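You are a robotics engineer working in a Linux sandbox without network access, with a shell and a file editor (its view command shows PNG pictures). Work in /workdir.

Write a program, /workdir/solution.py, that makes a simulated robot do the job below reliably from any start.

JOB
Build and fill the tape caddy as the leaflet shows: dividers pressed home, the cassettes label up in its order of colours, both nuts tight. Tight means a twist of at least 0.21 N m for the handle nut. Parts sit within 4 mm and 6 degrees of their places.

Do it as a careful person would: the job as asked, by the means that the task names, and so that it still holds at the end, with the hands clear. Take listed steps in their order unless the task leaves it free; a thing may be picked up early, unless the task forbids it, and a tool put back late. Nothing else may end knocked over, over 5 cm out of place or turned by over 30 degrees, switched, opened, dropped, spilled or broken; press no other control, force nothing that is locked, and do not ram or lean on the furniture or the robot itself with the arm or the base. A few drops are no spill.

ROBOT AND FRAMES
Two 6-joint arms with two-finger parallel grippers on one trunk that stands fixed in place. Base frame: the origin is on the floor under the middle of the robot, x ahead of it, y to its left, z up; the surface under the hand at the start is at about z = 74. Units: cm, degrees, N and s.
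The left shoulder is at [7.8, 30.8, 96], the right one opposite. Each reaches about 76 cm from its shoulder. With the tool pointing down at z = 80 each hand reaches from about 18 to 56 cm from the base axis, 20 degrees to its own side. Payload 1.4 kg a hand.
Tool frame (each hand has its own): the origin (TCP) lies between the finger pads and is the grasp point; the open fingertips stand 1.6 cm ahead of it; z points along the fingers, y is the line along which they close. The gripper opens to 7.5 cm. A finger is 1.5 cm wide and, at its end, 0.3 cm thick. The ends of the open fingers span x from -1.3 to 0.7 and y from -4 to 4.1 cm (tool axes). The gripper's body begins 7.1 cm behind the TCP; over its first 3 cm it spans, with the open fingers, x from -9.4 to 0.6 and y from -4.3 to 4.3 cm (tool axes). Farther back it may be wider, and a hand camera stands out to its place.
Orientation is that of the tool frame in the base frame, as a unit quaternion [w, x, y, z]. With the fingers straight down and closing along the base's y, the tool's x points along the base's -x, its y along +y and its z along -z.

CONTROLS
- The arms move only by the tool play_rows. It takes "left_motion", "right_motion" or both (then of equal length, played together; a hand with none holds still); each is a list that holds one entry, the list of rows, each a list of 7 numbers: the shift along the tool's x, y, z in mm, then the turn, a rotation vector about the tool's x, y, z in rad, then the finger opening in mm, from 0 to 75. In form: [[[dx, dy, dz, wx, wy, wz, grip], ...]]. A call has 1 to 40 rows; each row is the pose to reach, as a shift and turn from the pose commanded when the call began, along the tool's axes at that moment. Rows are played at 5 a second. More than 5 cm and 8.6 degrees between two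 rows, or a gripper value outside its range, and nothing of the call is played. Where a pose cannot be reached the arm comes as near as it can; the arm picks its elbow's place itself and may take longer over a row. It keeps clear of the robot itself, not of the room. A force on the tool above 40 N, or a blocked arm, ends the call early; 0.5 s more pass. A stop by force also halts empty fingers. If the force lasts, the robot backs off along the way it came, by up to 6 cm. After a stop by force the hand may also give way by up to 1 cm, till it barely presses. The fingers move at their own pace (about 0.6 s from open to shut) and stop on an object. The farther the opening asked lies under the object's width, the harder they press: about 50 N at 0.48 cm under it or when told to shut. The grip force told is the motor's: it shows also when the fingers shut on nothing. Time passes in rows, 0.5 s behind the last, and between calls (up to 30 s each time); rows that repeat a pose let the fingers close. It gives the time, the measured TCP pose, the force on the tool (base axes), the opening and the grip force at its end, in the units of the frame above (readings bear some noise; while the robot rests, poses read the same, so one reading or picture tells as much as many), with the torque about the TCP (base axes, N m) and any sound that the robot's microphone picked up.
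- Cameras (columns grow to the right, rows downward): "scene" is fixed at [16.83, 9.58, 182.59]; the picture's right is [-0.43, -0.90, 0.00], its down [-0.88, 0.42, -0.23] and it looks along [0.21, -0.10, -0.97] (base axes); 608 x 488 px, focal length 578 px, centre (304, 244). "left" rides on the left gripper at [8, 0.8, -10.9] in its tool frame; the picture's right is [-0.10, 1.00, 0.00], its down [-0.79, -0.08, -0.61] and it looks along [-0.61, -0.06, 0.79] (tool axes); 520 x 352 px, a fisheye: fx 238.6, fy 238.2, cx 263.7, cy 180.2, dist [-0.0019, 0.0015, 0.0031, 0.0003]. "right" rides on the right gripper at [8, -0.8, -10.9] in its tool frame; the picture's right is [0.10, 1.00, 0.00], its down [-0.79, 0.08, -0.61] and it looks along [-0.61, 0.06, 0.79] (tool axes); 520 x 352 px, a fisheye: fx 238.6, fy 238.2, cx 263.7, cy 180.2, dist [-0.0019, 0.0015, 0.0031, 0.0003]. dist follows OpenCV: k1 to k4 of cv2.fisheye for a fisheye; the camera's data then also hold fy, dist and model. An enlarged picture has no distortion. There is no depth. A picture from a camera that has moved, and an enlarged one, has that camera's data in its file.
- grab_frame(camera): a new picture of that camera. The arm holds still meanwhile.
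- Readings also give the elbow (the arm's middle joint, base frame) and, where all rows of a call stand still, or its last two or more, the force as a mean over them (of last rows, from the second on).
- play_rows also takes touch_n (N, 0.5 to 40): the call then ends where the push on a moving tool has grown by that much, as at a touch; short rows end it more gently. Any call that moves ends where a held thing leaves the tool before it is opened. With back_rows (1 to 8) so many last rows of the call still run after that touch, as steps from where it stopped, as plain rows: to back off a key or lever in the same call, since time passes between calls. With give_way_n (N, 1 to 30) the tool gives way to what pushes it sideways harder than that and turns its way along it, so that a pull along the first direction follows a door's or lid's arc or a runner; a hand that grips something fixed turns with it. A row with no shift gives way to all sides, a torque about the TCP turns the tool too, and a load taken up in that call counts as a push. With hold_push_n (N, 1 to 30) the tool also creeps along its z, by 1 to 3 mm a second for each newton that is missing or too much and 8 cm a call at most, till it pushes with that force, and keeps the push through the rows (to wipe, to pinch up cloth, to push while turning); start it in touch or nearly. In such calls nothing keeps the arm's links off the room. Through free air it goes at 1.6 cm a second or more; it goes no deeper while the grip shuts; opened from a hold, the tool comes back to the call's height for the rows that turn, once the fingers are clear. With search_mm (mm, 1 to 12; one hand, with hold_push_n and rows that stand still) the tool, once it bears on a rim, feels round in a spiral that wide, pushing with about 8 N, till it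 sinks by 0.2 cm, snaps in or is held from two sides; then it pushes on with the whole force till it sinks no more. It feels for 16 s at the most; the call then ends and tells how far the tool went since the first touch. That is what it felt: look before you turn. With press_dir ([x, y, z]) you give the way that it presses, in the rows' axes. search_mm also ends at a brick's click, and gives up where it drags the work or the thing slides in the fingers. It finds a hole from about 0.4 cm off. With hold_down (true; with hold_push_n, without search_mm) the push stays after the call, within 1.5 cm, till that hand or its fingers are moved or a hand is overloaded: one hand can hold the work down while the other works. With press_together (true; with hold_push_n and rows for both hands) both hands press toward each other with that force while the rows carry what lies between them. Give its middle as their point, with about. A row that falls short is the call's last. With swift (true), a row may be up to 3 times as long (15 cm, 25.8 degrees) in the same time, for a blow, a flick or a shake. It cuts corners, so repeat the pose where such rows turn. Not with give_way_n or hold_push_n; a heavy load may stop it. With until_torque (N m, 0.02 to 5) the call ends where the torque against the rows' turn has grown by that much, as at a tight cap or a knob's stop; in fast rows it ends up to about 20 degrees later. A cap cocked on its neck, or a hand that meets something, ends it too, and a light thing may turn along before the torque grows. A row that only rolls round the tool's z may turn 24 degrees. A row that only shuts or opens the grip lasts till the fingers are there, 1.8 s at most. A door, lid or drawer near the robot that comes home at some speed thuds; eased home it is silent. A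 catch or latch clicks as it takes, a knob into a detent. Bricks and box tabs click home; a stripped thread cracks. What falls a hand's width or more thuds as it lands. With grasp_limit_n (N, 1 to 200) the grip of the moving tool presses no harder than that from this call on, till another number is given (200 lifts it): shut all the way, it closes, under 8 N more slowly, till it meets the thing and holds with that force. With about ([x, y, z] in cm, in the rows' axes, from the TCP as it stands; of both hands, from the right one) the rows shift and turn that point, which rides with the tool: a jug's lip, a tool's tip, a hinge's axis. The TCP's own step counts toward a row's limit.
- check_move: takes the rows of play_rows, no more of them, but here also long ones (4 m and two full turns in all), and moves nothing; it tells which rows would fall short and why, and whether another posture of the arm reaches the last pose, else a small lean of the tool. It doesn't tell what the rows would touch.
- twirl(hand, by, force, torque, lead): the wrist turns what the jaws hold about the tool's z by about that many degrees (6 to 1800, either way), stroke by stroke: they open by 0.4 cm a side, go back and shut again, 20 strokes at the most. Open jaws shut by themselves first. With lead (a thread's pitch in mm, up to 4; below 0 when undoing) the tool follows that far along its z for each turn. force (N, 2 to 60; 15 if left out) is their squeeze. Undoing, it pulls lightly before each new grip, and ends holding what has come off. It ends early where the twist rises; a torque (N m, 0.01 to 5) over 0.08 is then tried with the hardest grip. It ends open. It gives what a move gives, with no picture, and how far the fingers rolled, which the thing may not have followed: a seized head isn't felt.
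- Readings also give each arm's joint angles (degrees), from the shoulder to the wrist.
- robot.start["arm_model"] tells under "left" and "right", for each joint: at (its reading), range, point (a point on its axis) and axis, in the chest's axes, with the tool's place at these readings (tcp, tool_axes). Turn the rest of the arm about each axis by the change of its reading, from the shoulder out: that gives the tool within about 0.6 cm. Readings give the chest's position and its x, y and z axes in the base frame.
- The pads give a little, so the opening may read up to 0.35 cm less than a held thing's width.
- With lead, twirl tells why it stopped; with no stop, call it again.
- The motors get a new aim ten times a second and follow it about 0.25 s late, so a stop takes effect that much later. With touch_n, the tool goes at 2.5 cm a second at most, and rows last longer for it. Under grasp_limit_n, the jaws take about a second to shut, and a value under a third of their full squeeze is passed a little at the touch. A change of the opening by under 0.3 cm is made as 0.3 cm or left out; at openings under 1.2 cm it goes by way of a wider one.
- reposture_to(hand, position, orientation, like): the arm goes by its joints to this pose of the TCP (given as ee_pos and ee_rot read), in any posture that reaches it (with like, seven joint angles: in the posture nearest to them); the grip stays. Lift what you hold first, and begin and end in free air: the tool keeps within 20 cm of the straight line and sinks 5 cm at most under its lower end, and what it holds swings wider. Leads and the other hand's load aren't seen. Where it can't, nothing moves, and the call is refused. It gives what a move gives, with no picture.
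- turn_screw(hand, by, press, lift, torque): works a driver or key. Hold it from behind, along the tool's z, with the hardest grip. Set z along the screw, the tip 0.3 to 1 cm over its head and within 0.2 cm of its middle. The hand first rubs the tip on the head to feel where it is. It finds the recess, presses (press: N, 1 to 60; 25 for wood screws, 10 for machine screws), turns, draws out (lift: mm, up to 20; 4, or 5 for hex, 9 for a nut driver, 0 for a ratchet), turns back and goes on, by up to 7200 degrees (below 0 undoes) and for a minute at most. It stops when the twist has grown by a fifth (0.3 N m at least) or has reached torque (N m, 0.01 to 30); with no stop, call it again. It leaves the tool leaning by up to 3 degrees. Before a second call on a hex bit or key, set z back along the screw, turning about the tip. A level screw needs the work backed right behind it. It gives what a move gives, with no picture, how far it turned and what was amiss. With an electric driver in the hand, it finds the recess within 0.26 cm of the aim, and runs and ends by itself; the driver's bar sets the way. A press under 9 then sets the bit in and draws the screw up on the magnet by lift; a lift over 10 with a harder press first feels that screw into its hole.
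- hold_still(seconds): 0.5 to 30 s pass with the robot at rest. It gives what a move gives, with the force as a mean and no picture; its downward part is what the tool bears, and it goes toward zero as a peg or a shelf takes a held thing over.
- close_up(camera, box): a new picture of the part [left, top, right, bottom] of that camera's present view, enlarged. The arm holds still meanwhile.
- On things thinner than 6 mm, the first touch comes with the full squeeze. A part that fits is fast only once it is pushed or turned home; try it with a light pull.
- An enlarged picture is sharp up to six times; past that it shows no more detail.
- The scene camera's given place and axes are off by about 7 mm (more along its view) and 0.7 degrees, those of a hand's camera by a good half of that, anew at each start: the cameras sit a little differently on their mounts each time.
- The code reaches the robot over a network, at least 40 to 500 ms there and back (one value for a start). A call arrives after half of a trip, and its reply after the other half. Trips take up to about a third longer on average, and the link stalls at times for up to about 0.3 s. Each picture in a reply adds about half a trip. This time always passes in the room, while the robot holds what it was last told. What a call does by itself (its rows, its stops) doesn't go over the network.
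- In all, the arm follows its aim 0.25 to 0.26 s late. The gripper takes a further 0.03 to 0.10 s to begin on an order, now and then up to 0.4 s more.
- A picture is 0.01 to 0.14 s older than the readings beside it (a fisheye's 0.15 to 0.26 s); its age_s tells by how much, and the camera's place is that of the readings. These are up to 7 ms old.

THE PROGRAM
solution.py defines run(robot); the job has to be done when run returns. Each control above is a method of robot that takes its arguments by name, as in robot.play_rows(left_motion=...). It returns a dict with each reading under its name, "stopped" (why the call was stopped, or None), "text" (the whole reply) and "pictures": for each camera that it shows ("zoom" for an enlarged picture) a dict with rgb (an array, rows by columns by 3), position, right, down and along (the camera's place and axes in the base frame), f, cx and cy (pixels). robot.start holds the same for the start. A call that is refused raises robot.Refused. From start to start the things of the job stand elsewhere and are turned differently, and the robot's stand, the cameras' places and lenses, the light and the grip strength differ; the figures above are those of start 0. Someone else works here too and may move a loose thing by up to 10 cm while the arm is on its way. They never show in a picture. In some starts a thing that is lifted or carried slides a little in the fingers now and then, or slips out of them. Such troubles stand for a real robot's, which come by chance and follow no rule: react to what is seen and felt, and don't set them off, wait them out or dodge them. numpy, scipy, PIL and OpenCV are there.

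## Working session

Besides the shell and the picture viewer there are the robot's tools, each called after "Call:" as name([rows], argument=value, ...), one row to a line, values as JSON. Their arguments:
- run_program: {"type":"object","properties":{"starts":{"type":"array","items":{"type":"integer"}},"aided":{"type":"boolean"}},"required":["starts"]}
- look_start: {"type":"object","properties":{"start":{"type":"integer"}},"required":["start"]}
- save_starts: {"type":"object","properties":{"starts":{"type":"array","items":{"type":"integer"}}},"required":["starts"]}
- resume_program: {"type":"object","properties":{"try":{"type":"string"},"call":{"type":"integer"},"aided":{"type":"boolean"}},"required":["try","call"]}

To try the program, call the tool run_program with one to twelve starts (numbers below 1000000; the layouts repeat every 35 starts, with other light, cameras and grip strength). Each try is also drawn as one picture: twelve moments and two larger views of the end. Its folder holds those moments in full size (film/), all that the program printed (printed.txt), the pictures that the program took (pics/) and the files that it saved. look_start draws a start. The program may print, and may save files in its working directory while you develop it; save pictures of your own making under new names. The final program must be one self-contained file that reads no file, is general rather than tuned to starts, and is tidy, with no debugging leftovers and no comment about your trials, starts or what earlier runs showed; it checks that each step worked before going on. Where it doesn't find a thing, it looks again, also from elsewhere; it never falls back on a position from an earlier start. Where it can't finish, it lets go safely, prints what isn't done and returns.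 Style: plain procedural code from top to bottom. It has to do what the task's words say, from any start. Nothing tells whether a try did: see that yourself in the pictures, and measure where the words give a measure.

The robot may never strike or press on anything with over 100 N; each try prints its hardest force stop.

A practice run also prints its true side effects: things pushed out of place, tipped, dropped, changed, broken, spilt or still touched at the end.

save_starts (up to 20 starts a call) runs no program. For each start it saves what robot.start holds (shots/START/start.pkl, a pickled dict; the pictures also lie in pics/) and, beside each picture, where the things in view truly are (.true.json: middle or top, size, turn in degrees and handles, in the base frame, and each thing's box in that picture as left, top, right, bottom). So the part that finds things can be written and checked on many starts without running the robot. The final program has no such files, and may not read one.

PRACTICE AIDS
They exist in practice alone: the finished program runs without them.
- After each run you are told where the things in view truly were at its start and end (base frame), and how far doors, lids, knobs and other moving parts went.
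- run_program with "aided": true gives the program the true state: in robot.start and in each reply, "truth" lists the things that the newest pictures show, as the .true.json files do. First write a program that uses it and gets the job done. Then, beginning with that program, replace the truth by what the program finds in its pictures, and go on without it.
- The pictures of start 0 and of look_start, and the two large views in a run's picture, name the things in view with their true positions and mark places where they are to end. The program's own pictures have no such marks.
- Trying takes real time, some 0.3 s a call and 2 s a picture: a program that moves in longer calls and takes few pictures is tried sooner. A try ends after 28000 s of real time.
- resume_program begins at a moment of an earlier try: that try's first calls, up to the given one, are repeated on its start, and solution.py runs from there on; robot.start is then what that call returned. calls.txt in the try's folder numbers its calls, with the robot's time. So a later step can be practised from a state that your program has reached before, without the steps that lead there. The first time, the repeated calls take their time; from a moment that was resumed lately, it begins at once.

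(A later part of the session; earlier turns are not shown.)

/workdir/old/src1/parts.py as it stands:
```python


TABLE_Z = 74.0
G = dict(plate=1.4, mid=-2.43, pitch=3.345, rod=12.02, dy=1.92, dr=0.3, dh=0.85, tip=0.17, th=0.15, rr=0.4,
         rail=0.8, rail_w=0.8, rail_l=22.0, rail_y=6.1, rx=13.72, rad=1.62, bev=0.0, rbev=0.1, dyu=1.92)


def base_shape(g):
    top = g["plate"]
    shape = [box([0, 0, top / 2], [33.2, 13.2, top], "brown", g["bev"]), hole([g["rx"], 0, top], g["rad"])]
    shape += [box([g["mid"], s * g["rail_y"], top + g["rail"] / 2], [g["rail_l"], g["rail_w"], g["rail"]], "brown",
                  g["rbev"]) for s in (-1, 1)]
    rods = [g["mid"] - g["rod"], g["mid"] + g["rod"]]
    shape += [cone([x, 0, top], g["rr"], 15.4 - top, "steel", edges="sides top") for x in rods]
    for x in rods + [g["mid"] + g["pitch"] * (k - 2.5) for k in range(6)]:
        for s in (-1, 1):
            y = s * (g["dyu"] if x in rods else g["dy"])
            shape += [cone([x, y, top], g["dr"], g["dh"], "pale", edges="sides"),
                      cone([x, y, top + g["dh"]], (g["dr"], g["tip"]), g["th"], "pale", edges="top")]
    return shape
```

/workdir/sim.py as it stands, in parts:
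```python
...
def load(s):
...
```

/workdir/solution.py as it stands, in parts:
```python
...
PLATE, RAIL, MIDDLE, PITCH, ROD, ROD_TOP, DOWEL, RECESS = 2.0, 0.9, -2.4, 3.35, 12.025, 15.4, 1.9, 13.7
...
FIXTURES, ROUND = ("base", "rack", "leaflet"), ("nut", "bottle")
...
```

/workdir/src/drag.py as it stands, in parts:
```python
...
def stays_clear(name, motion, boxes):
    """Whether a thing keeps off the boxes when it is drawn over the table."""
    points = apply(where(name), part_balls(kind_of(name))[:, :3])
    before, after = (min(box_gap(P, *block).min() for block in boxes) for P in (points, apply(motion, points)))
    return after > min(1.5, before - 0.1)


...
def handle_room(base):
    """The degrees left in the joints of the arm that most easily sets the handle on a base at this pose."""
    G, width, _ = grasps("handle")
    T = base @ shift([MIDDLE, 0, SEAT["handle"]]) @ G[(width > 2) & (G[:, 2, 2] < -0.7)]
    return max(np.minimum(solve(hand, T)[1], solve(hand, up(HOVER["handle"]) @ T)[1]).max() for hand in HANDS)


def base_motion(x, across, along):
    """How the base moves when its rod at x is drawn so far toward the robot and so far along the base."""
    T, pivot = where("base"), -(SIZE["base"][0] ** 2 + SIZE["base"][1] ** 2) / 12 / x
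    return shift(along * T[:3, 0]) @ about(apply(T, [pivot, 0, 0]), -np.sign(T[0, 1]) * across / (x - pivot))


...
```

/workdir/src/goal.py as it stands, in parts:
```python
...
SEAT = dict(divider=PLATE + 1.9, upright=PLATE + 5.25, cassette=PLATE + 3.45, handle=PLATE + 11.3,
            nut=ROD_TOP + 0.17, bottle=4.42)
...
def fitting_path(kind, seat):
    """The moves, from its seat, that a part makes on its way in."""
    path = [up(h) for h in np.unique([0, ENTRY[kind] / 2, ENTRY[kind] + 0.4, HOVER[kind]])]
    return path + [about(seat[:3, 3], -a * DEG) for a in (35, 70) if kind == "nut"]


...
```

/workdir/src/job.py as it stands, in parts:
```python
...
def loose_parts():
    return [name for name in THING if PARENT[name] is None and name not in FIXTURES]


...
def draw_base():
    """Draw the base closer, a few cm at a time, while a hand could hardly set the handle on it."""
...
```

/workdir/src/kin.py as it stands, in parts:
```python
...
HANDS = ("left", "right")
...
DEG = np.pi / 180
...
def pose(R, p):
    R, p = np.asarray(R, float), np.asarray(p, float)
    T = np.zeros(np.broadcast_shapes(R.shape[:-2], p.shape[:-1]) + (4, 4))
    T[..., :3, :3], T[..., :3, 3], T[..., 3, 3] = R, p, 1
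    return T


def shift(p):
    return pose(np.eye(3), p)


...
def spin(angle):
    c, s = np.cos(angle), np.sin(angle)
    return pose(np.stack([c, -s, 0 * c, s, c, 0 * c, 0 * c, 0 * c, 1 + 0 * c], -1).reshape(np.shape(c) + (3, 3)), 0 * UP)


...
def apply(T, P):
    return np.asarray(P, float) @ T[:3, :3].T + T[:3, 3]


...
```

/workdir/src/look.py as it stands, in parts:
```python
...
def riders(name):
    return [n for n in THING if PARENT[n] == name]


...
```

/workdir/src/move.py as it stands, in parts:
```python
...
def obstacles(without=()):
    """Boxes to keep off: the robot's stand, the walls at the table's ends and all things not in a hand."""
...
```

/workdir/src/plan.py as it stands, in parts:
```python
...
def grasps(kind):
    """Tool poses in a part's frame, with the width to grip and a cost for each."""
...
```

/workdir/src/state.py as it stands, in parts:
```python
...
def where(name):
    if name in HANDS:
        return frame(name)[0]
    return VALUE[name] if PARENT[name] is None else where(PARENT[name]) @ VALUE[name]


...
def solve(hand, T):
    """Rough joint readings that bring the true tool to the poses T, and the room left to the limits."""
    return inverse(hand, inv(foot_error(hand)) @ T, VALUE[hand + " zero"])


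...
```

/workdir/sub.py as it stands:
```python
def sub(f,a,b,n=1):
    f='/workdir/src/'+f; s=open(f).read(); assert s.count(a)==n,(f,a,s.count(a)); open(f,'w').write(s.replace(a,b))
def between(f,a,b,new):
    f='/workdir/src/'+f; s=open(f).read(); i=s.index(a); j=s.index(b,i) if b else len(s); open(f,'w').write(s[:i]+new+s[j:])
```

```bash
cd /workdir && cat src/move.py
```

```text
# ---------------------------------------------------------------- moving without touching

ROOM = {"snaps": 0, "unsure": 0.0, "moved": set()}
LINK = {}


def other(hand):
    return HANDS[hand == "left"]


def blocks_of(name):
    return [(where(name) @ T, half) for T, half in THING[name]["blocks"]]


def obstacles(without=()):
    """Boxes to keep off: the robot's stand, the walls at the table's ends and all things not in a hand."""
    ends = min(ROOM["outline"][:, 1].min(), -55), max(ROOM["outline"][:, 1].max(), 58)
    boxes = [(shift([4, 0, 85]), np.array([13.0, 50.0, 8.0]))] + [(shift([6, y, 96]), np.full(3, 9.0)) for y in (-30, 30)]
    boxes += [(shift([40, y + 21 * np.sign(y), 100]), np.array([70.0, 20.0, 70.0])) for y in ends]
    if "leaflet" not in THING:
        boxes.append((shift([80, 0, TABLE]), np.array([20.0, 50.0, 28.0])))
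    return boxes + [b for name in THING if name not in without and PARENT[name] not in HANDS for b in blocks_of(name)]


def place_balls(T, balls):
    points = balls[:, :3] @ np.swapaxes(T[..., :3, :3], -1, -2) + T[..., None, :3, 3]
    return np.concatenate([points, np.broadcast_to(balls[:, 3:], points.shape[:-1] + (1,))], -1)


def box_gap(points, T, half):
    d = np.abs((points - T[:3, 3]) @ T[:3, :3]) - half
    return np.linalg.norm(np.maximum(d, 0), axis=-1) + np.minimum(d.max(-1), 0)


def clearance(balls, boxes, limit=3.0):
    """The least distance, up to limit, from balls (..., n, 4) to the table and the boxes."""
    flat = balls.reshape(-1, 4)
    x, y, low, wide = flat[:, 0], flat[:, 1], flat[:, 2] - flat[:, 3] - limit, flat[:, 3] + limit
    gap = np.minimum(low + limit - TABLE, limit)
    if len(flat):
        left, right = (flat[:, :2] - wide[:, None]).min(0), (flat[:, :2] + wide[:, None]).max(0)
        for T, half in boxes:
            reach, c = np.abs(T[:3, :3]) @ half, T[:3, 3]
            if (c[:2] + reach[:2] > left).all() and (c[:2] - reach[:2] < right).all():
                near = np.flatnonzero((low < c[2] + reach[2]) & (np.abs(y - c[1]) < reach[1] + wide))
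                near = near[np.abs(x[near] - c[0]) < reach[0] + wide[near]]
                gap[near] = np.minimum(gap[near], box_gap(flat[near, :3], T, half) - flat[near, 3])
    return gap.reshape(balls.shape[:-1]).min(-1)


def tool_at(hand, q):
    return foot_error(hand) @ forward(hand, q + VALUE[hand + " zero"])[0]


def carried_balls(hand):
    balls = hand_balls(hand, round(max(ARM[hand]["gap"], ARM[hand]["grip"] / 10), 1))
    held = ARM[hand]["held"]
    return balls if held is None else np.vstack([balls, place_balls(VALUE[held], part_balls(THING[held]["kind"]))])


def bulk(hand, q):
    """A whole arm as a few big balls, to keep the two arms apart."""
    side = 0.85 if hand == "left" else -0.85
    tool = [(0, 0, 0, 3.0), (-2, 3, -4, 4.0), (-2, -3, -4, 4.0), (-7, 3, -7, 4.0), (-7, -3, -7, 4.0),
            (-4.4, 0, -12, 4.5), (3, side, -12, 2.5), (8.6, side, -11.8, 2.5)]
    held = ARM[hand]["held"]
    if held is not None:
        tool += [(*p[:3], 1.0) for p in place_balls(VALUE[held], part_balls(THING[held]["kind"]))[::5]]
    return np.concatenate([place_balls(tool_at(hand, q), np.array(tool)), arm_balls(hand, q)], -2)


def arms_gap(mine, theirs):
    d = np.linalg.norm(mine[..., :, None, :3] - theirs[:, :3], axis=-1) - mine[..., :, None, 3] - theirs[:, 3]
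    return d.min((-1, -2))


def posture_gaps(hand, q, boxes):
    """Three clearances of an arm with what it carries: from the boxes, from the other arm, and from the space in
    which a thing could stand while its place is unknown."""
    balls = np.concatenate([place_balls(tool_at(hand, q), carried_balls(hand)), arm_balls(hand, q)[..., :-3, :]], -2)
    theirs = bulk(other(hand), np.array([ARM[other(hand)]["joints"], *ARM[other(hand)]["claims"]])).reshape(-1, 4)
    unsure = [(shift([60, 0, TABLE]), np.array([40.0, 80.0, ROOM["unsure"]]))] if ROOM["unsure"] else []
    return np.stack([clearance(balls, boxes), arms_gap(bulk(hand, q), theirs) - 2.5, clearance(balls, unsure)], -1)


def posture_gap(hand, q, boxes):
    return posture_gaps(hand, q, boxes).min(-1)


def travel(a, b):
    """About how far the gripper moves between two postures, in cm."""
    return np.linalg.norm((b - a) * [50, 50, 38, 25, 22, 12], axis=-1)


def between(a, b, step):
    n = int(travel(a, b) / step) + 1
    return a + np.outer(np.arange(1, n + 1) / n, b - a)


def higher(hand, q, height):
    """A posture higher up, its tool leaning further if the wrist's range asks for it."""
    T = tool_at(hand, q)
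    out = unit((T[:3, 3] - ARM[hand]["foot"]) * [1, 1, 0])
    for lean in np.arange(0, 50, 8) * DEG:
        found, room = solve(hand, pose(rot(lean * np.cross(out, UP)) @ T[:3, :3], T[:3, 3] + height * UP))
        if room > 1:
            return found
    return q + np.array([0, -height / 50, 0, 0, 0, 0])


def roomier(hand, q, boxes):
    """A posture near q from which the way up is freer."""
    steps = np.vstack([0 * UP, RANDOM.normal([0, 0, 0.5], 1.3, (40, 3))])
    near, room = solve(hand, shift(steps) @ tool_at(hand, q))
    gaps = posture_gap(hand, q + np.multiply.outer([0.15, 0.3, 0.5, 0.75, 1], near - q), boxes)
    usable = (room > 0.5) & (gaps.min(0) > gaps[0, 0] - 0.03)
    overhead = posture_gap(hand, solve(hand, up(np.array([[2.0], [5.0], [9.0]])) @ tool_at(hand, near))[0], boxes)
    return near[np.argmax(np.where(usable, np.minimum(gaps[-1], overhead.min(0)) - 0.05 * np.linalg.norm(steps, axis=1), -99))]


def awkward(hand, q):
    """Whether postures are near to where the arm flips: the wrist over the arm's foot, or the elbow straight."""
    out = (arm_balls(hand, q)[..., 0, :2] - ARM[hand]["foot"][:2]) * np.stack([np.cos(q[..., 0]), ARM[hand]["side"] * np.sin(q[..., 0])], -1)
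    return (out.sum(-1) < 7) | (q[..., 2] < ARM[hand]["bend"] + 3 * DEG)


def find_route(hand, goal):
    """Corner postures of a clear way to the goal posture, or None. The margin may shrink near both ends."""
    start, boxes = ARM[hand]["joints"], obstacles()
    ends = posture_gaps(hand, np.array([start, goal]), boxes)[:, None] - 0.15
    low, high = ARM[hand]["range"].T + np.array([[0.05], [-0.05]])

    def clear(corners, margin):
        for step in (6.0, 1.0 if margin > 1 else 0.5):
            q = np.vstack([between(a, b, step) for a, b in zip(corners, corners[1:])])
            gone = travel(np.array([start, goal])[:, None], q)[..., None]
            need = np.maximum(ends + 0.12 * gone, np.minimum(ends + 0.28 * margin * gone, 0)).min(0)
            if (posture_gaps(hand, q, boxes) < np.minimum(need, margin)).any() or awkward(hand, q).any():
                return False
        return True

    for margin, sidestep in ((2.5, False), (1.2, False), (1.2, True), (0.6, False), (0.6, True), (0.25, True)):
        first, last = [roomier(hand, q, boxes) if sidestep else q for q in (start, goal)]
        lifts = [[higher(hand, q, height) for height in (0, 4, 9, 15, 22)] for q in (first, last)]
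        middles = sorted(([a, b] for a in lifts[0] for b in lifts[1]),
                         key=lambda ab: travel(first, ab[0]) + travel(*ab) + travel(ab[1], last))
        for _ in range(100):
            a, b = (lift[RANDOM.integers(5)] for lift in lifts)
            via = (a + b) / 2 + RANDOM.normal([0, -0.2, 0, 0, 0, 0], [0.25, 0.2, 0.3, 0.4, 0.4, 0.4])
            middles.append([a, np.clip(via, low, high), b])
        for middle in middles:
            if clear([start, first, *middle, last, goal], margin):
                return [start, first, *middle, last, goal]
    return None


def take_in(reply):
    for hand in HANDS:
        note_joints(hand, inverse(hand, read_pose(reply, hand))[0])
        ARM[hand]["gap"] = reply[hand + "_finger_gap"]
        ARM[hand]["force"] = np.array(reply.get(hand + "_mean force", reply[hand + "_force"]))
        held = ARM[hand]["held"]
        if held and ARM[hand]["gap"] < THING[held]["width"] - 0.5:
            THING[held].setdefault("fell from", where(held))
    ROOM["snaps"] += "snap" in str(reply.get("heard"))
    return reply


def holding(name):
    return name in THING and PARENT[name] in HANDS and "fell from" not in THING[name]


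def cut_short(reply):
    return bool(reply["stopped"]) or any("reach" in key for key in reply)


def allowed(hand, T):
    """Poses as they are, or else turned and shifted till the joints stay within their ranges."""
    low, high = ARM[hand]["range"].T + np.array([[0.5], [-0.5]]) * DEG
    low[2] = ARM[hand]["bend"] + 5 * DEG
    T = np.array(T)
    for keep_place in (True, True, False):
        q = inverse(hand, T)[0]
        beyond, within = ((q < low) | (q > high)).any(-1), forward(hand, np.clip(q, low, high))[0]
        T = np.where(beyond[..., None, None], pose(within[..., :3, :3], T[..., :3, 3]) if keep_place else within, T)
    return T


def anchor(hand, T):
    """Set the robot's own command to a known pose: rows count from it, and a call cut short leaves it unknown."""
    x, y, z, w = Rotation.from_matrix(T[:3, :3]).as_quat().tolist()
    ARM[hand].update(command=T, adrift=False)
    try:
        take_in(LINK["robot"].reposture_to(hand=hand, position=T[:3, 3].tolist(), orientation=[w, x, y, z],
                                           like=np.insert(np.degrees(inverse(hand, T)[0]), 2, 0).tolist()))
    except LINK["robot"].Refused:
        log("ADRIFT", hand)
        ARM[hand]["adrift"] = True


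def play(hand, poses, **options):
    """Play commanded poses as rows, in as many calls as it takes. Gives the last reply."""
    a, poses = ARM[hand], list(allowed(hand, poses))
    poses = [T for A, B in zip([a["command"]] + poses, poses) for T in line(A, B, 4.8, 8.2 * DEG)]
    while True:
        rows = []
        for T in poses[:40]:
            d = offset(a["command"], T)
            if np.linalg.norm(d[3:]) > 2.6:
                break
            rows.append([float(x) for x in (*(10 * d[:3]), *d[3:], a["grip"])])
        reply = take_in(LINK["robot"].play_rows(**{hand + "_motion": [rows]}, **options))
        a["command"], poses = poses[len(rows) - 1], poses[len(rows):]
        if cut_short(reply):
            anchor(hand, allowed(hand, read_pose(reply, hand)))
            anchor(other(hand), ARM[other(hand)]["command"])
        if cut_short(reply) or not poses:
            return reply


def rows_through(hand, postures, step):
    """Commanded poses along a fine chain of postures: at most step cm apart, and closer at both ends."""
    T = np.concatenate([ARM[hand]["command"][None], forward(hand, postures)[0]])
    d = inv(T[:-1]) @ T[1:]
    turn = np.arccos(np.clip((np.trace(d[:, :3, :3], axis1=1, axis2=2) - 1) / 2, -1, 1))
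    length = np.r_[0, np.cumsum(np.maximum(np.linalg.norm(d[:, :3, 3], axis=1) / step, turn / (6.5 * DEG)))]
    marks, at = [], 0.0
    while at < length[-1]:
        at += min(1.0, 0.3 + 0.6 * at, 0.25 + 0.4 * (length[-1] - at))
        marks.append(min(np.searchsorted(length, at), len(T) - 1))
    return list(T[marks]) + [T[-1]]


def go(hand, goal, short=0):
    """Move to a posture round whatever is in the way, or to so many cm short of it. Tells whether it got there."""
    a, corners = ARM[hand], find_route(hand, goal)
    if corners is None or a["held"] and not holding(a["held"]):
        log("NO ROUTE", hand)
        return False
    corners = [q for q, before in zip(corners[1:], corners) if travel(q, before) > 0.3][:-1] + [goal]
    chain = np.vstack([between(p, q, 0.25) for p, q in zip([inverse(hand, a["command"])[0]] + corners, corners)])
    chain = chain[:max(len(chain) - 4 * short, 0)]
    if len(chain) and cut_short(play(hand, rows_through(hand, chain, 3.0 if a["held"] else 4.2))):
        return False
    if a["adrift"] or np.linalg.norm((forward(hand, a["joints"])[0] - a["command"])[:3, 3]) > 0.9:
        log("ANCHOR", hand, (forward(hand, a["joints"])[0] - a["command"])[:3, 3], a["force"])
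        anchor(hand, a["command"])
    a["unrest"] = a["unrest"][-30:] + [abs(a["force"][2])]
    return True


def line(A, B, step, turn=4 * DEG):
    d = offset(A, B)
    n = int(max(np.linalg.norm(d[:3]) / step, np.linalg.norm(d[3:]) / turn)) + 1
    return [moved(A, d * k / n) for k in range(1, n + 1)]


def reading_for(hand, T):
    return forward(hand, solve_exactly(hand, T))[0]


def set_grip(hand, cm, **options):
    ARM[hand]["grip"] = float(np.clip(10 * cm, 0, 75))
    return play(hand, [ARM[hand]["command"]] * 3, **options)


PARK = np.radians([-35, -16, 114, 74, 90, 0])


def park(hand):
    return travel(ARM[hand]["joints"], PARK) < 2 or go(hand, PARK)


def reach(hand, goal, also=(), short=0):
    """Go to a posture. The other arm first makes way if it is near that one or those that are to follow."""
    theirs = bulk(other(hand), ARM[other(hand)]["joints"])
    if arms_gap(bulk(hand, np.array([goal, *also])), theirs).min() < 5:
        park(other(hand))
    return go(hand, goal, short) or park(other(hand)) and go(hand, goal, short)


def nudge(hand, T, step=0.6, gain=1.0):
    """Move the true tool straight to T, keeping the lead that the command has over the arm."""
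    goal = moved(ARM[hand]["command"], gain * offset(where(hand), T))
    return play(hand, line(ARM[hand]["command"], goal, step) + [goal])


def follow(hand, poses):
    """Move the true tool through the poses, keeping the lead that the command has in each joint."""
    lead = inverse(hand, ARM[hand]["command"])[0] - ARM[hand]["joints"]
    poses = forward(hand, np.array([solve_exactly(hand, T) for T in poses]) + lead)[0]
    return play(hand, [*poses, poses[-1]])


def lag(hand):
    """How far the tool stands above its command; it grows with what the tool presses on."""
    return forward(hand, ARM[hand]["joints"])[0][2, 3] - ARM[hand]["command"][2, 3]


def rise(hand, height):
    """Lift the tool straight up, as far as the arm allows."""
    T = where(hand)
    heights = np.linspace(0, height, 12)
    room = solve(hand, shift(np.outer(heights, UP)) @ T)[1]
    top = heights[max(np.argmax(np.r_[room[1:], -1] < 0.5), 1)]
    start = ARM[hand]["command"]
    low, high = (reading_for(hand, shift(h * UP) @ T) for h in (min(top, 1.0), top))
    return play(hand, line(start, low, 0.5) + line(low, high, 1.2) + [high])
```

```bash
cd /workdir && cat src/fit.py src/parts.py
```

```text
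# ---------------------------------------------------------------- fitting a part to the base

def lower_corners(name):
    corners = corners_of(name)
    return corners[np.argsort(corners[:, 2])[:4]]


def doubt(name):
    """The standard error, sideways, of a held part's lower corners against the base."""
    T, _, cov = relative("base", name)
    J = [T[:2, :3] @ np.c_[np.eye(3), -np.cross(np.eye(3), p)] for p in apply(inv(where(name)), lower_corners(name))]
    return max(np.linalg.eigvalsh(j @ cov @ j.T).max() for j in J) ** 0.5


def tool_for(name, seat, height=0.0):
    """The tool's pose that holds a part so high over its seat."""
    return up(height) @ where("base") @ seat @ inv(VALUE[name])


def height_over(name, seat):
    return relative("base", name)[0][2, 3] - seat[2, 3] + bent(PARENT[name])


def watch(name, seat):
    """Bring the free hand's camera to where it sees a held part from the side. Tells whether it got there."""
    hand, points = PARENT[name], corners_of(name)
    own = unit((points.mean(0) - where(hand + " camera")[:3, 3]) * [1, 1, 0])
    ARM[hand]["claims"] = [solve_exactly(hand, tool_for(name, seat, h)) for h in (0, 3)]
    ARM[other(hand)]["grip"] = 75.0
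    q = find_view(other(hand), points, (20, 34), lambda sight: 3 * (sight @ own) ** 2, [name], (15, 60))
    there = q is not None and go(other(hand), q)
    ARM[hand]["claims"] = []
    return there


def sight_in(name, seat, cameras):
    """Measure where a part stands against the base. Tells whether the base is still in its place."""
    beside = [n for n in riders("base") if kind_of(n) == "divider" and 1 < abs(VALUE[n][0, 3] - seat[0, 3]) < 4]
    for camera in cameras:
        points = np.vstack([corners_of(name), lower_corners(name) - 2.0 * UP])
        if look(camera, ["base"], points, 200 if camera in HANDS else 90)["base"] is False and not in_place("base"):
            return False
        look(camera, ["base", *beside, name], points, 20 if camera in HANDS else 40)
        log("sighted", camera, "doubt %.3f" % doubt(name), offset(seat, relative("base", name)[0]) * [1, 1, 1, 57, 57, 57])
    return True


def bear_down(hand, point, forces, travel):
    """Push a point of the tool straight down, harder and harder, till something snaps or gives way by travel.
    Tells whether it did either."""
    top, rest, snaps = apply(where(hand), point)[2] + bent(hand), ARM[hand]["joints"], ROOM["snaps"]
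    for force in forces:
        reply = push(hand, rest, point, force)
        sunk = top - apply(where(hand), point)[2] - bent(hand)
        done = ROOM["snaps"] > snaps or sunk > travel
        log("push", force, sunk, ARM[hand]["force"], reply.get("heard"))
        if done or reply["stopped"] or ARM[hand]["force"][2] > 31:
            break
    relax(hand)
    return done


def press_top(hand, name, most):
    """Press on the middle of a part's top with the shut fingertips, which hover over it."""
    set_grip(hand, 0, grasp_limit_n=20)
    R = where(hand)[:3, :3]
    tip = np.array([-np.clip(4 * R[2, 0], -0.55, 0.55), 0, 1.6])
    top = where(name)[:3, 3] * [1, 1, 0] + corners_of(name)[:, 2].max() * UP
    T = pose(R, top - R @ tip)
    if workable(hand, T, PICK_PATH[:1], name, 0.0):
        nudge(hand, up(0.7) @ T)
        settle(hand, up(0.7) @ T, tip[None], 0.1)
        free = feel(hand)
        for _ in range(8):
            sink(hand, 0.25, 0.2, T)
            if touching(hand, free):
                bear_down(hand, tip, range(6, most, 4), 1.2)
                break
        rise(hand, 2.5)
    set_grip(hand, 4)


def astray(name):
    """How far a part that was let go lies from its seat, as a share of what is allowed."""
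    T = inv(THING[name]["seat"]) @ relative("base", name)[0]
    turn = np.arccos(min(T[2, 2], 1)) if THING[name]["kind"] in ROUND else np.linalg.norm(rotvec(T[:3, :3]))
    return max(np.linalg.norm(T[:3, 3]) / 0.35, turn / (5 * DEG))


def inspect(name, hand):
    """Look from the side whether a part sits on its seat, without taking that for granted. If it doesn't, it
    counts as loose again."""
    sights, against = [], 0
    for camera, distances in ((hand, (16, 28)), (other(hand), (18, 34)), (hand, (22, 36)), (other(hand), (24, 40))):
        if against < 2 and take_view(camera, corners_of(name), distances, liking=unlike(sights), hidden=[name], slopes=(25, 55)):
            sights.append(sight_line(camera, where(name)[:3, 3]))
            if look(camera, ["base"], corners_of(name), 200)["base"] is False and not in_place("base"):
                relocate("base")
                continue
            loosen(name, variances([0.05, 0.1, 0.3], [3, 2, 1]))
            verdict = look(camera, [name], border=20)[name]
            log("inspected", name, camera, verdict, astray(name))
            if verdict and astray(name) < 1:
                return True
            against += verdict is not None
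    if against:
        attach(name, None)
        loosen(name, variances(0.2, 3))
    return not against


def finish(name, seat, snaps):
    """Press a divider home, let go of the part and check it. Tells whether it sits as it should."""
    hand, kind = PARENT[name], THING[name]["kind"]
    if kind == "divider" and ROOM["snaps"] == snaps:
        bear_down(hand, VALUE[name][:3, 3], range(8, 32, 4), 0.7)
    THING[name]["seat"] = seat
    play_left = variances([0.08, 0.08, 0.2], [1, 1, 30 if kind in ROUND else 0.8])
    let_go(name, "base", seat, play_left / 12 if ROOM["snaps"] > snaps else play_left)
    for _ in range(3):
        if kind == "divider" and ROOM["snaps"] == snaps and sight_in(name, seat, [hand]):
            press_top(hand, name, 48)
    log("FITTED", name, ROOM["snaps"] - snaps, offset(seat, VALUE[name]) * [10, 10, 10, 57, 57, 57])
    return kind == "nut" or kind == "divider" and ROOM["snaps"] > snaps or inspect(name, hand)


def line_up(name, seat, height, off, tolerance):
    """Hold a part so high over its seat and so far off its line."""
    hand = PARENT[name]
    settle(hand, shift(off) @ tool_for(name, seat, height), apply(inv(where(hand)), lower_corners(name)), tolerance)


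def lower(name, seat, gate, floor, off):
    """Lower a held part past the height of a gate, at first so far off its line, till it is down to the floor
    or something stops it or pushes it aside. Tells whether it got all the way."""
    hand, kind = PARENT[name], THING[name]["kind"]
    free = feel(hand)
    for _ in range(36):
        height, aside = height_over(name, seat), offset(seat, relative("base", name)[0])[:2]
        if not holding(name) or height < floor - 0.12:
            break
        if height > 0.3 and np.linalg.norm(aside) > (0.27 if kind == "cassette" and not floor else 0.45) + np.linalg.norm(off):
            log("ASIDE", aside)
            return False
        if touching(hand, free):
            if height < 0.4 or kind == "cassette" or not bear_down(hand, VALUE[name][:3, 3], (5, 10), 0.3):
                break
            continue
        guided = height < gate - 0.5
        depth = np.clip(height - max(floor, 1.5), 0.3, 1.3) if guided else 0.28
        sink(hand, depth, 0.3, shift(off * (not guided)) @ tool_for(name, seat))
        log("sink", lag(hand), ARM[hand]["force"], offset(seat, relative("base", name)[0]) * [10, 10, 10, 57, 57, 57])
    return holding(name) and height_over(name, seat) < floor + dict(cassette=0.25, nut=0.3).get(kind, 0.45)


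def pass_gate(name, seat, gate, floor, ways):
    """Bring a held part down past the height at which it could catch on something; where it does, measure again
    and try a little to each side, in two ways. Tells whether it got down to the floor."""
    hand, (a, b) = PARENT[name], 0.15 * np.array(ways)
    for attempt, off in enumerate([0 * a, 0 * a, a, -a, 0 * a, b, -b]):
        if not off.any():
            if not sight_in(name, seat, [hand, "scene"]):
                return False
            if (attempt or doubt(name) > 0.03) and watch(name, seat) and not sight_in(name, seat, [other(hand)]):
                return False
        off = where("base")[:3, :2] @ off
        line_up(name, seat, gate + 0.35, off, 0.06)
        if lower(name, seat, gate, floor, off):
            return True
        if holding(name):
            log("BLOCKED", name, height_over(name, seat))
            sink(hand, height_over(name, seat) - max(lag(hand), 0.2) - gate - 0.55)
            loosen("base", slack("base", 0.05, 0.15))
        if not check_hold(name) or np.abs(offset(seat, relative("base", name)[0])[3:]).max() > 0.4:
            return False
    return False


def fit(name, seat):
    """Lower a held part into its seat, given in the base's frame, and let go. Tells whether it went home."""
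    hand, kind, snaps = PARENT[name], THING[name]["kind"], ROOM["snaps"]
    beside = kind == "cassette" and abs(seat[0, 3] - MIDDLE) > 2.5 * PITCH
    aside = where("base")[:3, 0] * np.sign(MIDDLE - seat[0, 3]) * beside
    q = solve_exactly(hand, shift(1.2 * aside) @ tool_for(name, seat, HOVER[kind]))
    there = approach(hand, q, [solve_exactly(hand, tool_for(name, seat))])
    if not (check_hold(name) and there and sight_in(name, seat, [hand])):
        return False
    path = fitting_path(kind, where("base") @ seat)
    if not workable(hand, tool_for(name, seat), path, name, opening_for(kind, THING[name]["width"])):
        log("not workable")
        return False
    line_up(name, seat, HOVER[kind], aside, 0.25)
    nudge(hand, shift(0.35 * aside) @ tool_for(name, seat, ENTRY[kind] + 0.55), 0.8)
    gates = [(ENTRY[kind], 0, [(0, 1), (1, 0)])]
    if kind == "cassette":
        gates = [(ENTRY[kind], RAIL + 0.6, [(1, 0), (2, 0)]), (RAIL, 0, [(0, 1), (0, 2)])]
    if all(pass_gate(name, seat, *gate) for gate in gates):
        return finish(name, seat, snaps)
    if holding(name):
        rise(hand, max(HOVER[kind] - height_over(name, seat), 1.0))
    return False


def orient(name):
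    """Look at a part's end faces till it is known which one has the dowel holes or the label."""
    kind, sights = THING[name]["kind"], []
    for k in range(8):
        if name not in THING or THING[name].get("oriented") or ROOM["moved"]:
            break
        T = where(name)
        hand = nearer_hand(T[:3, 3]) if k % 4 < 3 else other(nearer_hand(T[:3, 3]))
        side = np.sign(T[2, 2]) if abs(T[2, 2]) > 0.7 else np.sign(T[:3, 2] @ (ARM[hand]["foot"] - T[:3, 3])) * (-1) ** k
        face = apply(T, [(0, s * y, side * SIZE[kind][2] / 2) for y in MARKED[kind] for s in (-1, 1)])
        if take_view(hand, face, (16, 32), hidden=[name], slopes=(20, 88),
                     liking=lambda sight: 15 * np.maximum(0.68 + side * sight @ T[:3, 2], 0) + 0.3 * unlike(sights)(sight)):
            sights.append(sight_line(hand, T[:3, 3]))
            if check_things(hand, [name], border=90, neighbours=True) and not THING[name].get("oriented"):
                check_things(hand, [name], border=15)
    return name in THING and "oriented" in THING[name] and not ROOM["moved"]


# ---------------------------------------------------------------- the parts and the robot as solids

PLATE, RAIL, MIDDLE, PITCH, ROD, ROD_TOP, DOWEL, RECESS = 2.0, 0.9, -2.4, 3.35, 12.025, 15.4, 1.9, 13.7
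RODS = [MIDDLE - ROD, MIDDLE + ROD]
COLOURS = ("green", "red", "blue", "yellow", "purple", "orange", "black")
SIZE = dict(divider=(1.4, 6.0, 3.8), upright=(2.0, 5.6, 10.5), cassette=(1.7, 10.9, 6.9), handle=(27.0, 2.6, 1.6),
            nut=(2.9, 2.9, 1.5), bottle=(3.0, 3.0, 7.4), rack=(23.7, 12.4, 2.4), leaflet=(0.2, 41.7, 29.8),
            base=(33.2, 13.2, PLATE))
FIXTURES, ROUND = ("base", "rack", "leaflet"), ("nut", "bottle")
RACK_SLOTS = [np.array([3.3 * (k - 3), 0, 2.85]) for k in range(7)]
PANEL = np.array([-0.11, -10.0, -10.3])


def base_shape():
    shape = [box([0, 0, PLATE / 2], SIZE["base"], "brown", 0.02), hole([RECESS, 0, PLATE], 1.62)]
    shape += [box([MIDDLE, s * 6.1, PLATE + RAIL / 2], [22.0, 1.0, RAIL], "brown", 0.2) for s in (-1, 1)]
    shape += [cone([x, 0, PLATE], 0.38, ROD_TOP - PLATE - 0.1, "steel", edges="sides") for x in RODS]
    shape += [cone([x, 0, ROD_TOP - 0.1], (0.38, 0.3), 0.1, "steel", edges="top") for x in RODS]
    for x in RODS + [MIDDLE + PITCH * (k - 2.5) for k in range(6)]:
        for y in (-DOWEL, DOWEL):
            shape += [cone([x, y, PLATE], 0.3, 0.9, "pale", edges="sides"),
                      cone([x, y, PLATE + 0.9], (0.3, 0.18), 0.2, "pale", edges="top")]
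    return shape


def part_shape(kind, colour=None):
    """A part's solids about its middle; the base has its origin on the table."""
    if kind == "base":
        return base_shape()
    if kind == "divider":
        return [box([0, 0, 0], SIZE[kind], "pale", 0.08)]
    if kind == "upright":
        return [box([0, 0, 0], SIZE[kind], "brown", 0.05), hole([0, 0, 5.25], 0.47), hole([0, 0, -5.25], 0.47)]
    if kind == "handle":
        return [box([0, 0, 0], SIZE[kind], "pale", 0.08)] + [
            hole([x, 0, z], 0.49) for x in (-ROD, ROD) for z in (-0.8, 0.8)]
    if kind == "cassette":
        return [box([0, 0, 0], SIZE[kind], colour, 0.1), box([0, 0, 3.45], [1.14, 6.25, 0.02], "white"),
                box([0, 0, 0.3], [1.72, 9.0, 4.4], "sticker", edges=False)]
    if kind == "nut":
        return [cone([0, 0, -0.25], 1.48, 1.0, "brass"), cone([0, 0, -0.75], 0.9, 0.5, "brass", edges="sides foot"),
                hole([0, 0, 0.75], 0.43), hole([0, 0, -0.75], 0.43)]
    if kind == "bottle":
        return [cone([0, 0, -3.7], 1.51, 5.25, "white", edges="sides foot"),
                cone([0, 0, 1.55], (1.51, 0.9), 0.75, "white", edges=""), cone([0, 0, 2.33], 0.88, 1.37, "cap")]
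    if kind == "leaflet":
        return [box([0, 0, 0], SIZE[kind], "paper"), box(PANEL, [0.02, 17.2, 6.85], "panel")]
    return [box([0, 0, 0], SIZE[kind], "tray", 0.05)] + [
        dict(s, T=shift(slot) @ s["T"]) for slot in RACK_SLOTS for s in part_shape("cassette", "mixed")]


def part_blocks(kind):
    """The boxes (pose, half sizes) that stand for a part when paths are checked."""
    if kind == "leaflet":
        return [(shift([1.5, 0, 0]), np.array([2.2, 21.8, 15.8]))]
    if kind != "base":
        return [(np.eye(4), np.array(SIZE[kind]) / 2)]
    boxes = [([0, 0, 1.0], [16.6, 6.6, 1.0])]
    for s in (-1, 1):
        boxes += [([MIDDLE, s * 6.1, 2.45], [11.0, 0.5, 0.45]), ([MIDDLE, s * DOWEL, 2.55], [ROD + 0.3, 0.3, 0.55]),
                  ([MIDDLE + s * ROD, 0, ROD_TOP / 2], [0.45, 0.45, ROD_TOP / 2])]
    return [(shift(centre), np.array(half)) for centre, half in boxes]


@lru_cache(None)
def part_balls(kind):
    """Points on a part's edges and faces, as balls with no radius."""
    half = np.array(SIZE[kind]) / 2
    grid = np.stack(np.meshgrid(*[np.linspace(-h, h, int(h / 0.55) + 2) for h in half]), -1).reshape(-1, 3)
    grid = grid[np.sum(np.isclose(np.abs(grid), half), 1) >= 2]
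    if kind in ("nut", "bottle"):
        grid[:, :2] = unit(grid[:, :2]) * half[0]
    return np.column_stack([grid, np.zeros(len(grid))])


def kind_of(name):
    return "cassette" if name in COLOURS else name.split()[0]


def add_thing(name, T, cov, parent=None):
    THING[name] = dict(kind=kind_of(name), shape=part_shape(kind_of(name), name), blocks=part_blocks(kind_of(name)))
    set_block(name, T, cov, parent)


FINGER = [(1.6, -0.6, 0.3), (0.9, -1.2, 0.45), (0.2, -1.85, 0.55), (-0.5, -2.4, 0.65), (-1.2, -3.0, 0.78),
          (-2.4, -4.1, 1.3), (-3.6, -5.5, 1.85), (-4.4, -7.2, 2.2), (-4.9, -9.4, 2.5), (-6.7, -9.4, 2.5)]


@lru_cache(64)
def hand_shape(gap, grow=0.15):
    solids = []
    for s in (-1, 1):
        for part in (FINGER[:5], FINGER[4:7], FINGER[6:]):
            solids.append(hull([(x, s * (gap / 2 + t), z) for z, back, thick in part
                                for x in (back, 0.65) for t in (0, thick)], grow))
    solids.append(hull([(x, y, z) for x in (-9.5, 1.0) for y in (-6.3, 6.3) for z in (-6.0, -8.6)], grow))
    solids.append(hull([(x, y, z) for x in (-7.5, -1.3) for y in (-3.2, 3.2) for z in (-8.6, -20)], grow))
    return solids


@lru_cache(64)
def hand_balls(hand, gap):
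    """The gripper as balls (x, y, z, radius) in the tool frame, with more margin far from the fingertips."""
    balls = []
    for z, back, thick in FINGER:
        for x in np.linspace(back, 0.6, int((0.6 - back) / 1.2) + 2):
            balls += [(x, s * (gap / 2 + t), z, np.clip(-0.05 * (z + 1), 0, 0.25)) for s in (-1, 1) for t in (0, thick)]
    balls += [(x, y, -7.7, 1.35) for x in np.linspace(-8.5, -0.3, 6) for y in np.linspace(-3.4, 3.4, 5)]
    balls += [(-4.4, 0, z, 3.4) for z in (-10.3, -12.3, -14.3)] + [(-8.2, 0, -9.6, 2.0)]
    side = 0.85 if hand == "left" else -0.85
    balls += [(x, side, -12.1, 1.0) for x in np.linspace(-1, 7, 7)] + [(8.6, side, -11.8, 1.75)]
    return np.array(balls)


def arm_balls(hand, q):
    """The wrist, forearm and upper arm as balls, for joint readings of any leading shape."""
    a = ARM[hand]
    q = q + VALUE[hand + " zero"]
    az, pitch = q[..., 0] * a["side"], q[..., 1] + q[..., 2] + q[..., 3]

    def ray(angle):
        return np.stack([np.sin(angle) * np.cos(az), np.sin(angle) * np.sin(az), np.cos(angle)], -1)

    shoulder = [a["foot"][0], a["foot"][1], a["height"]] + a["out"] * ray(az * 0 + np.pi / 2)
    elbow = shoulder + a["upper"] * ray(q[..., 1])
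    fourth = elbow + a["fore"] * ray(q[..., 1] + q[..., 2] - a["bend"])
    wrist = fourth + a["drop"] * ray(pitch)
    points = [wrist, wrist + 5.0 * ray(pitch - np.pi / 2)]
    points += [fourth - back * ray(q[..., 1] + q[..., 2]) for back in (0, 6, 12, 18)]
    points += [elbow + (shoulder - elbow) * k for k in (0, 0.33, 0.66, 1.0)]
    radii = np.array([3.8, 3.8, 4.6, 3.8, 4.0, 5.6, 5.5, 4.0, 4.0, 5.0])
    points = apply(foot_error(hand), np.stack(points, -2))
    return np.concatenate([points, np.broadcast_to(radii[:, None], points.shape[:-1] + (1,))], -1)


@lru_cache(16)
def lump(radius):
    return hull(radius * unit(np.array(np.meshgrid(*[[-1, 0, 1]] * 3)).reshape(3, -1).T), 0.0)


def arm_solids(hand, with_camera=True):
    T = where(hand)
    solids = spread_out(hand_shape(round(ARM[hand]["gap"], 1)), T)
    if with_camera:
        solids += [(T @ shift([x, 0, -12]), lump(r)) for x, r in ((1.5, 1.6), (4.5, 1.6), (8.5, 2.6))]
    balls = arm_balls(hand, ARM[hand]["joints"])
    return solids + [(shift(b[:3]), lump(round(b[3] + 1.2, 1))) for b in (*balls, *(balls[2:-1] + balls[3:]) / 2)]
```

```bash
cd /workdir && export OMP_NUM_THREADS=1 OPENBLAS_NUM_THREADS=1 && cat > t80.py <<'E'
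exec(open('sim.py').read().split("if __name__")[0])
def rooms(base):
    out=[]
    for kind,x in (("handle", MIDDLE), ("nut", RODS[0]), ("nut", RODS[1])):
        G,width,_=grasps(kind); seat=base@shift([x,0,SEAT[kind]])
        T=(seat@spin(np.arange(0,360,20 if kind=='nut' else 360)*DEG))[:,None]@G[(width>2)&(G[:,2,2]<-0.7)]
        out.append(max(np.min([solve(h,s@T)[1] for s in fitting_path(kind,seat)],0).max() for h in HANDS))
    return np.array(out)
for s in range(20):
    try: load(s)
    except Exception as e: print(s,e); continue
    T=where('base'); t0=time.time(); r=rooms(T)
    print(s,T[:2,3].round(),round(np.degrees(np.arctan2(T[1,0],T[0,0]))),r.round(),round(handle_room(T)),[apply(T,[x,0,0])[:2].round().tolist() for x in RODS],round(time.time()-t0,2))
E
python t80.py
```

```text
0 [45. -1.] -90 [48. 59. 56.] 48 [[45.0, 13.0], [45.0, -11.0]] 0.14
1 [57. -6.] -87 [15. 43. 48.] 15 [[56.0, 9.0], [57.0, -15.0]] 0.07
2 [64. 17.] -88 [-35.  30.   3.] -35 [[63.0, 31.0], [64.0, 7.0]] 0.07
3 [50. -1.] -90 [33. 59. 54.] 33 [[50.0, 13.0], [50.0, -11.0]] 0.07
4 [55. -0.] -59 [62. 56. 21.] 62 [[47.0, 12.0], [60.0, -8.0]] 0.06
5 [54. -1.] -89 [23. 57. 55.] 23 [[54.0, 14.0], [55.0, -10.0]] 0.08
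6 [48. -2.] -89 [40. 58. 56.] 40 [[48.0, 13.0], [49.0, -11.0]] 0.06
7 [49.  3.] -93 [42. 55. 57.] 42 [[49.0, 17.0], [48.0, -7.0]] 0.08
8 [56. -6.] 78 [36. 54. 19.] 36 [[53.0, -20.0], [58.0, 3.0]] 0.07
9 [47. -0.] -91 [45. 60. 54.] 45 [[47.0, 14.0], [46.0, -10.0]] 0.07
10 [54.  5.] -75 [50. 58. 23.] 50 [[51.0, 19.0], [57.0, -4.0]] 0.07
11 [51. 11.] -89 [28. 58. 40.] 28 [[50.0, 26.0], [51.0, 2.0]] 0.07
12 [52.  8.] -88 [33. 55. 40.] 33 [[51.0, 23.0], [52.0, -1.0]] 0.07
13 [49. -1.] -90 [38. 59. 56.] 38 [[49.0, 13.0], [49.0, -11.0]] 0.07
14 [48. -1.] 95 [43. 59. 55.] 43 [[49.0, -15.0], [47.0, 9.0]] 0.07
15 [48. -0.] -86 [43. 59. 60.] 43 [[47.0, 14.0], [49.0, -10.0]] 0.07
16 [50. -2.] -91 [36. 56. 57.] 36 [[51.0, 13.0], [50.0, -11.0]] 0.06
17 [50. -1.] -90 [34. 59. 54.] 34 [[50.0, 13.0], [50.0, -11.0]] 0.07
18 [50.  9.] -90 [34. 57. 52.] 34 [[50.0, 23.0], [50.0, -1.0]] 0.07
19 [49. -1.] -92 [40. 57. 54.] 40 [[50.0, 13.0], [49.0, -11.0]] 0.07
```

```bash
cd /workdir && export OMP_NUM_THREADS=1 OPENBLAS_NUM_THREADS=1 && cp -r src old/src_ctx10a && python - <<'E'
from sub import *
between('drag.py','def handle_room(base):','def base_motion','''def strain(base):
    """By how many degrees the joints lack room to set the handle and the nuts on a base at this pose."""
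    lack = []
    for kind, x in (("handle", MIDDLE), ("nut", RODS[0]), ("nut", RODS[1])):
        (G, width, _), seat = grasps(kind), base @ shift([x, 0, SEAT[kind]])
        goals = seat @ spin(np.arange(0, 360, 20 if kind in ROUND else 360) * DEG)
        T = np.array(fitting_path(kind, seat))[:, None, None] @ goals[:, None] @ G[(width > 2) & (G[:, 2, 2] < -0.7)]
        lack.append(12 - max(solve(hand, T)[1].min(0).max() for hand in HANDS))
    return np.maximum(lack, 0).sum()


''')
between('job.py','def draw_base():','        if gain < 1:','''def draw_base():
    """Draw the base closer, a few cm at a time, while the hands could hardly reach its high seats."""
    for _ in range(12):
        lack, fixed = strain(where("base")), obstacles(["base", *riders("base"), *loose_parts()])
        pulls = [(x, across, along) for x in RODS for across in (0, 2.5, 4.5) for along in (0, 3, -3) if lack]
        gain, pull = max([(lack - strain(base_motion(*pull) @ where("base")), pull) for pull in pulls
                          if stays_clear("base", base_motion(*pull), fixed)], default=(0, None))
''')
E
grep -n "def draw_base" -A 18 src/job.py; python sim.py 2
```

```text
56:def draw_base():
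57-    """Draw the base closer, a few cm at a time, while the hands could hardly reach its high seats."""
58-    for _ in range(12):
59-        lack, fixed = strain(where("base")), obstacles(["base", *riders("base"), *loose_parts()])
60-        pulls = [(x, across, along) for x in RODS for across in (0, 2.5, 4.5) for along in (0, 3, -3) if lack]
61-        gain, pull = max([(lack - strain(base_motion(*pull) @ where("base")), pull) for pull in pulls
62-                          if stays_clear("base", base_motion(*pull), fixed)], default=(0, None))
63-        if gain < 1:
64-            break
65-        ahead = [name for name in loose_parts() if not stays_clear("base", base_motion(*pull), blocks_of(name))]
66-        if not (any(set_aside(name, 8) for name in ahead) if ahead else drag_base(*pull)) and not ROOM["moved"]:
67-            break
68-        refresh()
69-
70-
71-def make_room(names, height):
72-    """Move those of the parts away that the caddy would shut in once it is built up to this height."""
73-    for name in names:
74-        for _ in range(4):
2 [59. 12.] <drag base left z=82.0 axis [ 0.71  0.03 -0.71] y [-0.04  1.    0.  ]> <aside bottle [('right', 3.0, [39.0, -45.0, 77.7])]> <drag base left z=79.6 axis [ 0.81 -0.14 -0.57] y [0.17 0.98 0.  ]> div2:inf **FAILED divider 2** div5:rl5.2 div5:l2.2 div3:ll4.5 div3:l1.8 div1:rl4.4 div1:l1.8 div4:inf **FAILED divider 4** div6:inf **FAILED divider 6** div4:inf <aside upright 2 [('right', 5.6, [40.5, -22.5, 75.0])]> div4:rl5.5 div4:l2.4 div6:rr5.1 div6:r2.3 div2:inf **FAILED divider 2** div2:inf **FAILED divider 2** **LEFT ['divider 2']** upr1:r1.9 upr2:rl4.0 upr2:l1.8 gre:l2.2 red:l2.1 blu:l2.1 yel:l2.0 pur:l1.8 ora:l1.8 bla:l2.0 han:r2.5 nut2:l2.3 [l 130/55] nut1:l2.4 [l 120/65] bot:r1.6 t 20
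```

```bash
cd /workdir && export OMP_NUM_THREADS=1 OPENBLAS_NUM_THREADS=1 && cat t43.py | head -40; V=1 python sim.py 2 | cut -c1-220 | head -50
```

```text
__name__='x'; exec(open('sim.py').read())
def top(s,marks=()):
    S=5; im=np.full((80*S,140*S,3),255,np.uint8)
    px=lambda P:np.column_stack([(70-P[:,1])*S,(95-P[:,0])*S]).astype(np.int32)
    cv2.polylines(im,[cv2.convexHull(px(ROOM['outline']))],True,(0,150,0),1)
    for h in HANDS:
        for r in (55,60,65): cv2.circle(im,tuple(int(v) for v in px(ARM[h]['foot'][None])[0]),r*S,(220,220,220),1)
    for n in THING:
        for T,half in THING[n]['blocks'][:1]:
            P=apply(where(n)@T,np.array(np.meshgrid([-1,1],[-1,1],[-1,1])).reshape(3,-1).T*half)
            cv2.polylines(im,[cv2.convexHull(px(P))],True,(0,0,255) if n in marks else (0,0,0),1)
        if n not in COLOURS: cv2.putText(im,n[0]+n[-1],tuple(int(v) for v in px(where(n)[None,:3,3])[0]),0,0.4,(255,0,0))
    cv2.putText(im,str(s),(5,20),0,0.7,(0,0,0),2); return im
ims=[]
for s,names in ((2,['divider 1','divider 3','handle']),(11,['handle']),(12,[]),(15,['divider 1','divider 5']),(16,['divider 1','divider 4','upright 2','nut 1','bottle']),(19,['upright 1','nut 1','bottle'])):
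    load(s); ims.append(top(s,names))
    for n in names:
        kind=THING[n]['kind']; G,w,own=grasps(kind)
        T=np.concatenate([where(n)@spin(a*DEG)@G for a in range(0,360,15 if kind in ROUND else 360)]); w=np.tile(w,len(T)//len(G))
        ok=(np.abs(T[:,2,1])<0.5)&(T[:,2,2]<0.25); T,w=T[ok],w[ok]
        for h in HANDS:
            r=np.isfinite(reach_cost(h,T,PICK_PATH[::2])); 
            if not r.any(): continue
            t=np.isfinite(crowd_cost(h,T[r],opening_for(kind,w[r]),PICK_PATH,[]))
            res={}
            if t.any():
              for o in THING:
                if o!=n:
                    c=np.isfinite(crowd_cost(h,T[r][t],opening_for(kind,w[r][t]),PICK_PATH,[(where(o)@a,b) for a,b in THING[o]['blocks']]))
                    if c.mean()<0.7: res[o]=int(c.sum())
            print(s,n,where(n)[:3,3].round(1),h,'reach',r.sum(),'table',t.sum(),res,'all',np.isfinite(crowd_cost(h,T[r],opening_for(kind,w[r]),PICK_PATH,obstacles([n]))).sum())
sheet(ims,'v/a.png',2)
DRAG 9.62 4.5 3 ('left', array([[-0.707, -0.043,  0.706, 63.437],
       [-0.03 ,  0.999,  0.031,  7.197],
       [-0.707,  0.   , -0.707, 81.955],
       [ 0.   ,  0.   ,  0.   ,  1.   ]]))
ASIDE PLAN bottle [('right', 3.0, [39.0, -45.0, 77.7])]
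DRAG 9.62 4.5 3 ('left', array([[-0.565,  0.173,  0.807, 58.992],
       [ 0.1  ,  0.985, -0.142,  4.67 ],
       [-0.819,  0.   , -0.574, 79.646],
       [ 0.   ,  0.   ,  0.   ,  1.   ]]))
PLAN divider 2 inf []
FAILED divider 2
PLAN divider 5 5.2 [('right', 3.8, [43.5, -12.0, 77.0]), ('left', 1.4, [58.9, 12.4, 77.9])]
PLAN divider 5 2.24 [('left', 1.4, [58.9, 12.4, 77.9])]
DONE divider 5
PLAN divider 3 4.46 [('left', 6.0, [40.5, -13.5, 75.9]), ('left', 1.4, [60.2, 15.5, 77.9])]
PLAN divider 3 1.75 [('left', 1.4, [60.2, 15.5, 77.9])]
DONE divider 3
PLAN divider 1 4.41 [('right', 6.0, [40.5, -12.0, 75.9]), ('left', 1.4, [57.6, 9.3, 77.9])]
PLAN divider 1 1.78 [('left', 1.4, [57.6, 9.3, 77.9])]
DONE divider 1
PLAN divider 4 inf []
FAILED divider 4
PLAN divider 6 inf []
FAILED divider 6
PLAN divider 4 inf []
ASIDE PLAN upright 2 [('right', 5.6, [40.5, -22.5, 75.0])]
PLAN divider 4 5.49 [('right', 3.8, [40.5, -12.0, 77.0]), ('left', 1.4, [61.5, 18.6, 77.9])]
PLAN divider 4 2.43 [('left', 1.4, [61.5, 18.6, 77.9])]
DONE divider 4
PLAN divider 6 5.09 [('right', 3.8, [40.5, -12.0, 77.0]), ('right', 1.4, [56.4, 6.2, 77.9])]
PLAN divider 6 2.3 [('right', 1.4, [56.4, 6.2, 77.9])]
DONE divider 6
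PLAN divider 2 inf []
FAILED divider 2
PLAN divider 2 inf []
FAILED divider 2
PLAN upright 1 1.86 [('right', 2.0, [55.0, 2.8, 81.2])]
DONE upright 1
PLAN upright 2 4.03 [('right', 5.6, [40.5, -18.0, 79.2]), ('left', 2.0, [64.2, 25.1, 81.3])]
PLAN upright 2 1.82 [('left', 2.0, [64.2, 25.1, 81.3])]
DONE upright 2
PLAN green 2.17 [('left', 1.7, [63.4, 23.2, 79.5])]
DONE green
PLAN red 2.09 [('left', 1.7, [62.1, 20.1, 79.5])]
DONE red
PLAN blue 2.05 [('left', 1.7, [60.8, 17.0, 79.4])]
DONE blue
PLAN yellow 2.05 [('left', 1.7, [59.6, 13.9, 79.4])]
DONE yellow
PLAN purple 1.75 [('left', 1.7, [58.3, 10.8, 79.4])]
```

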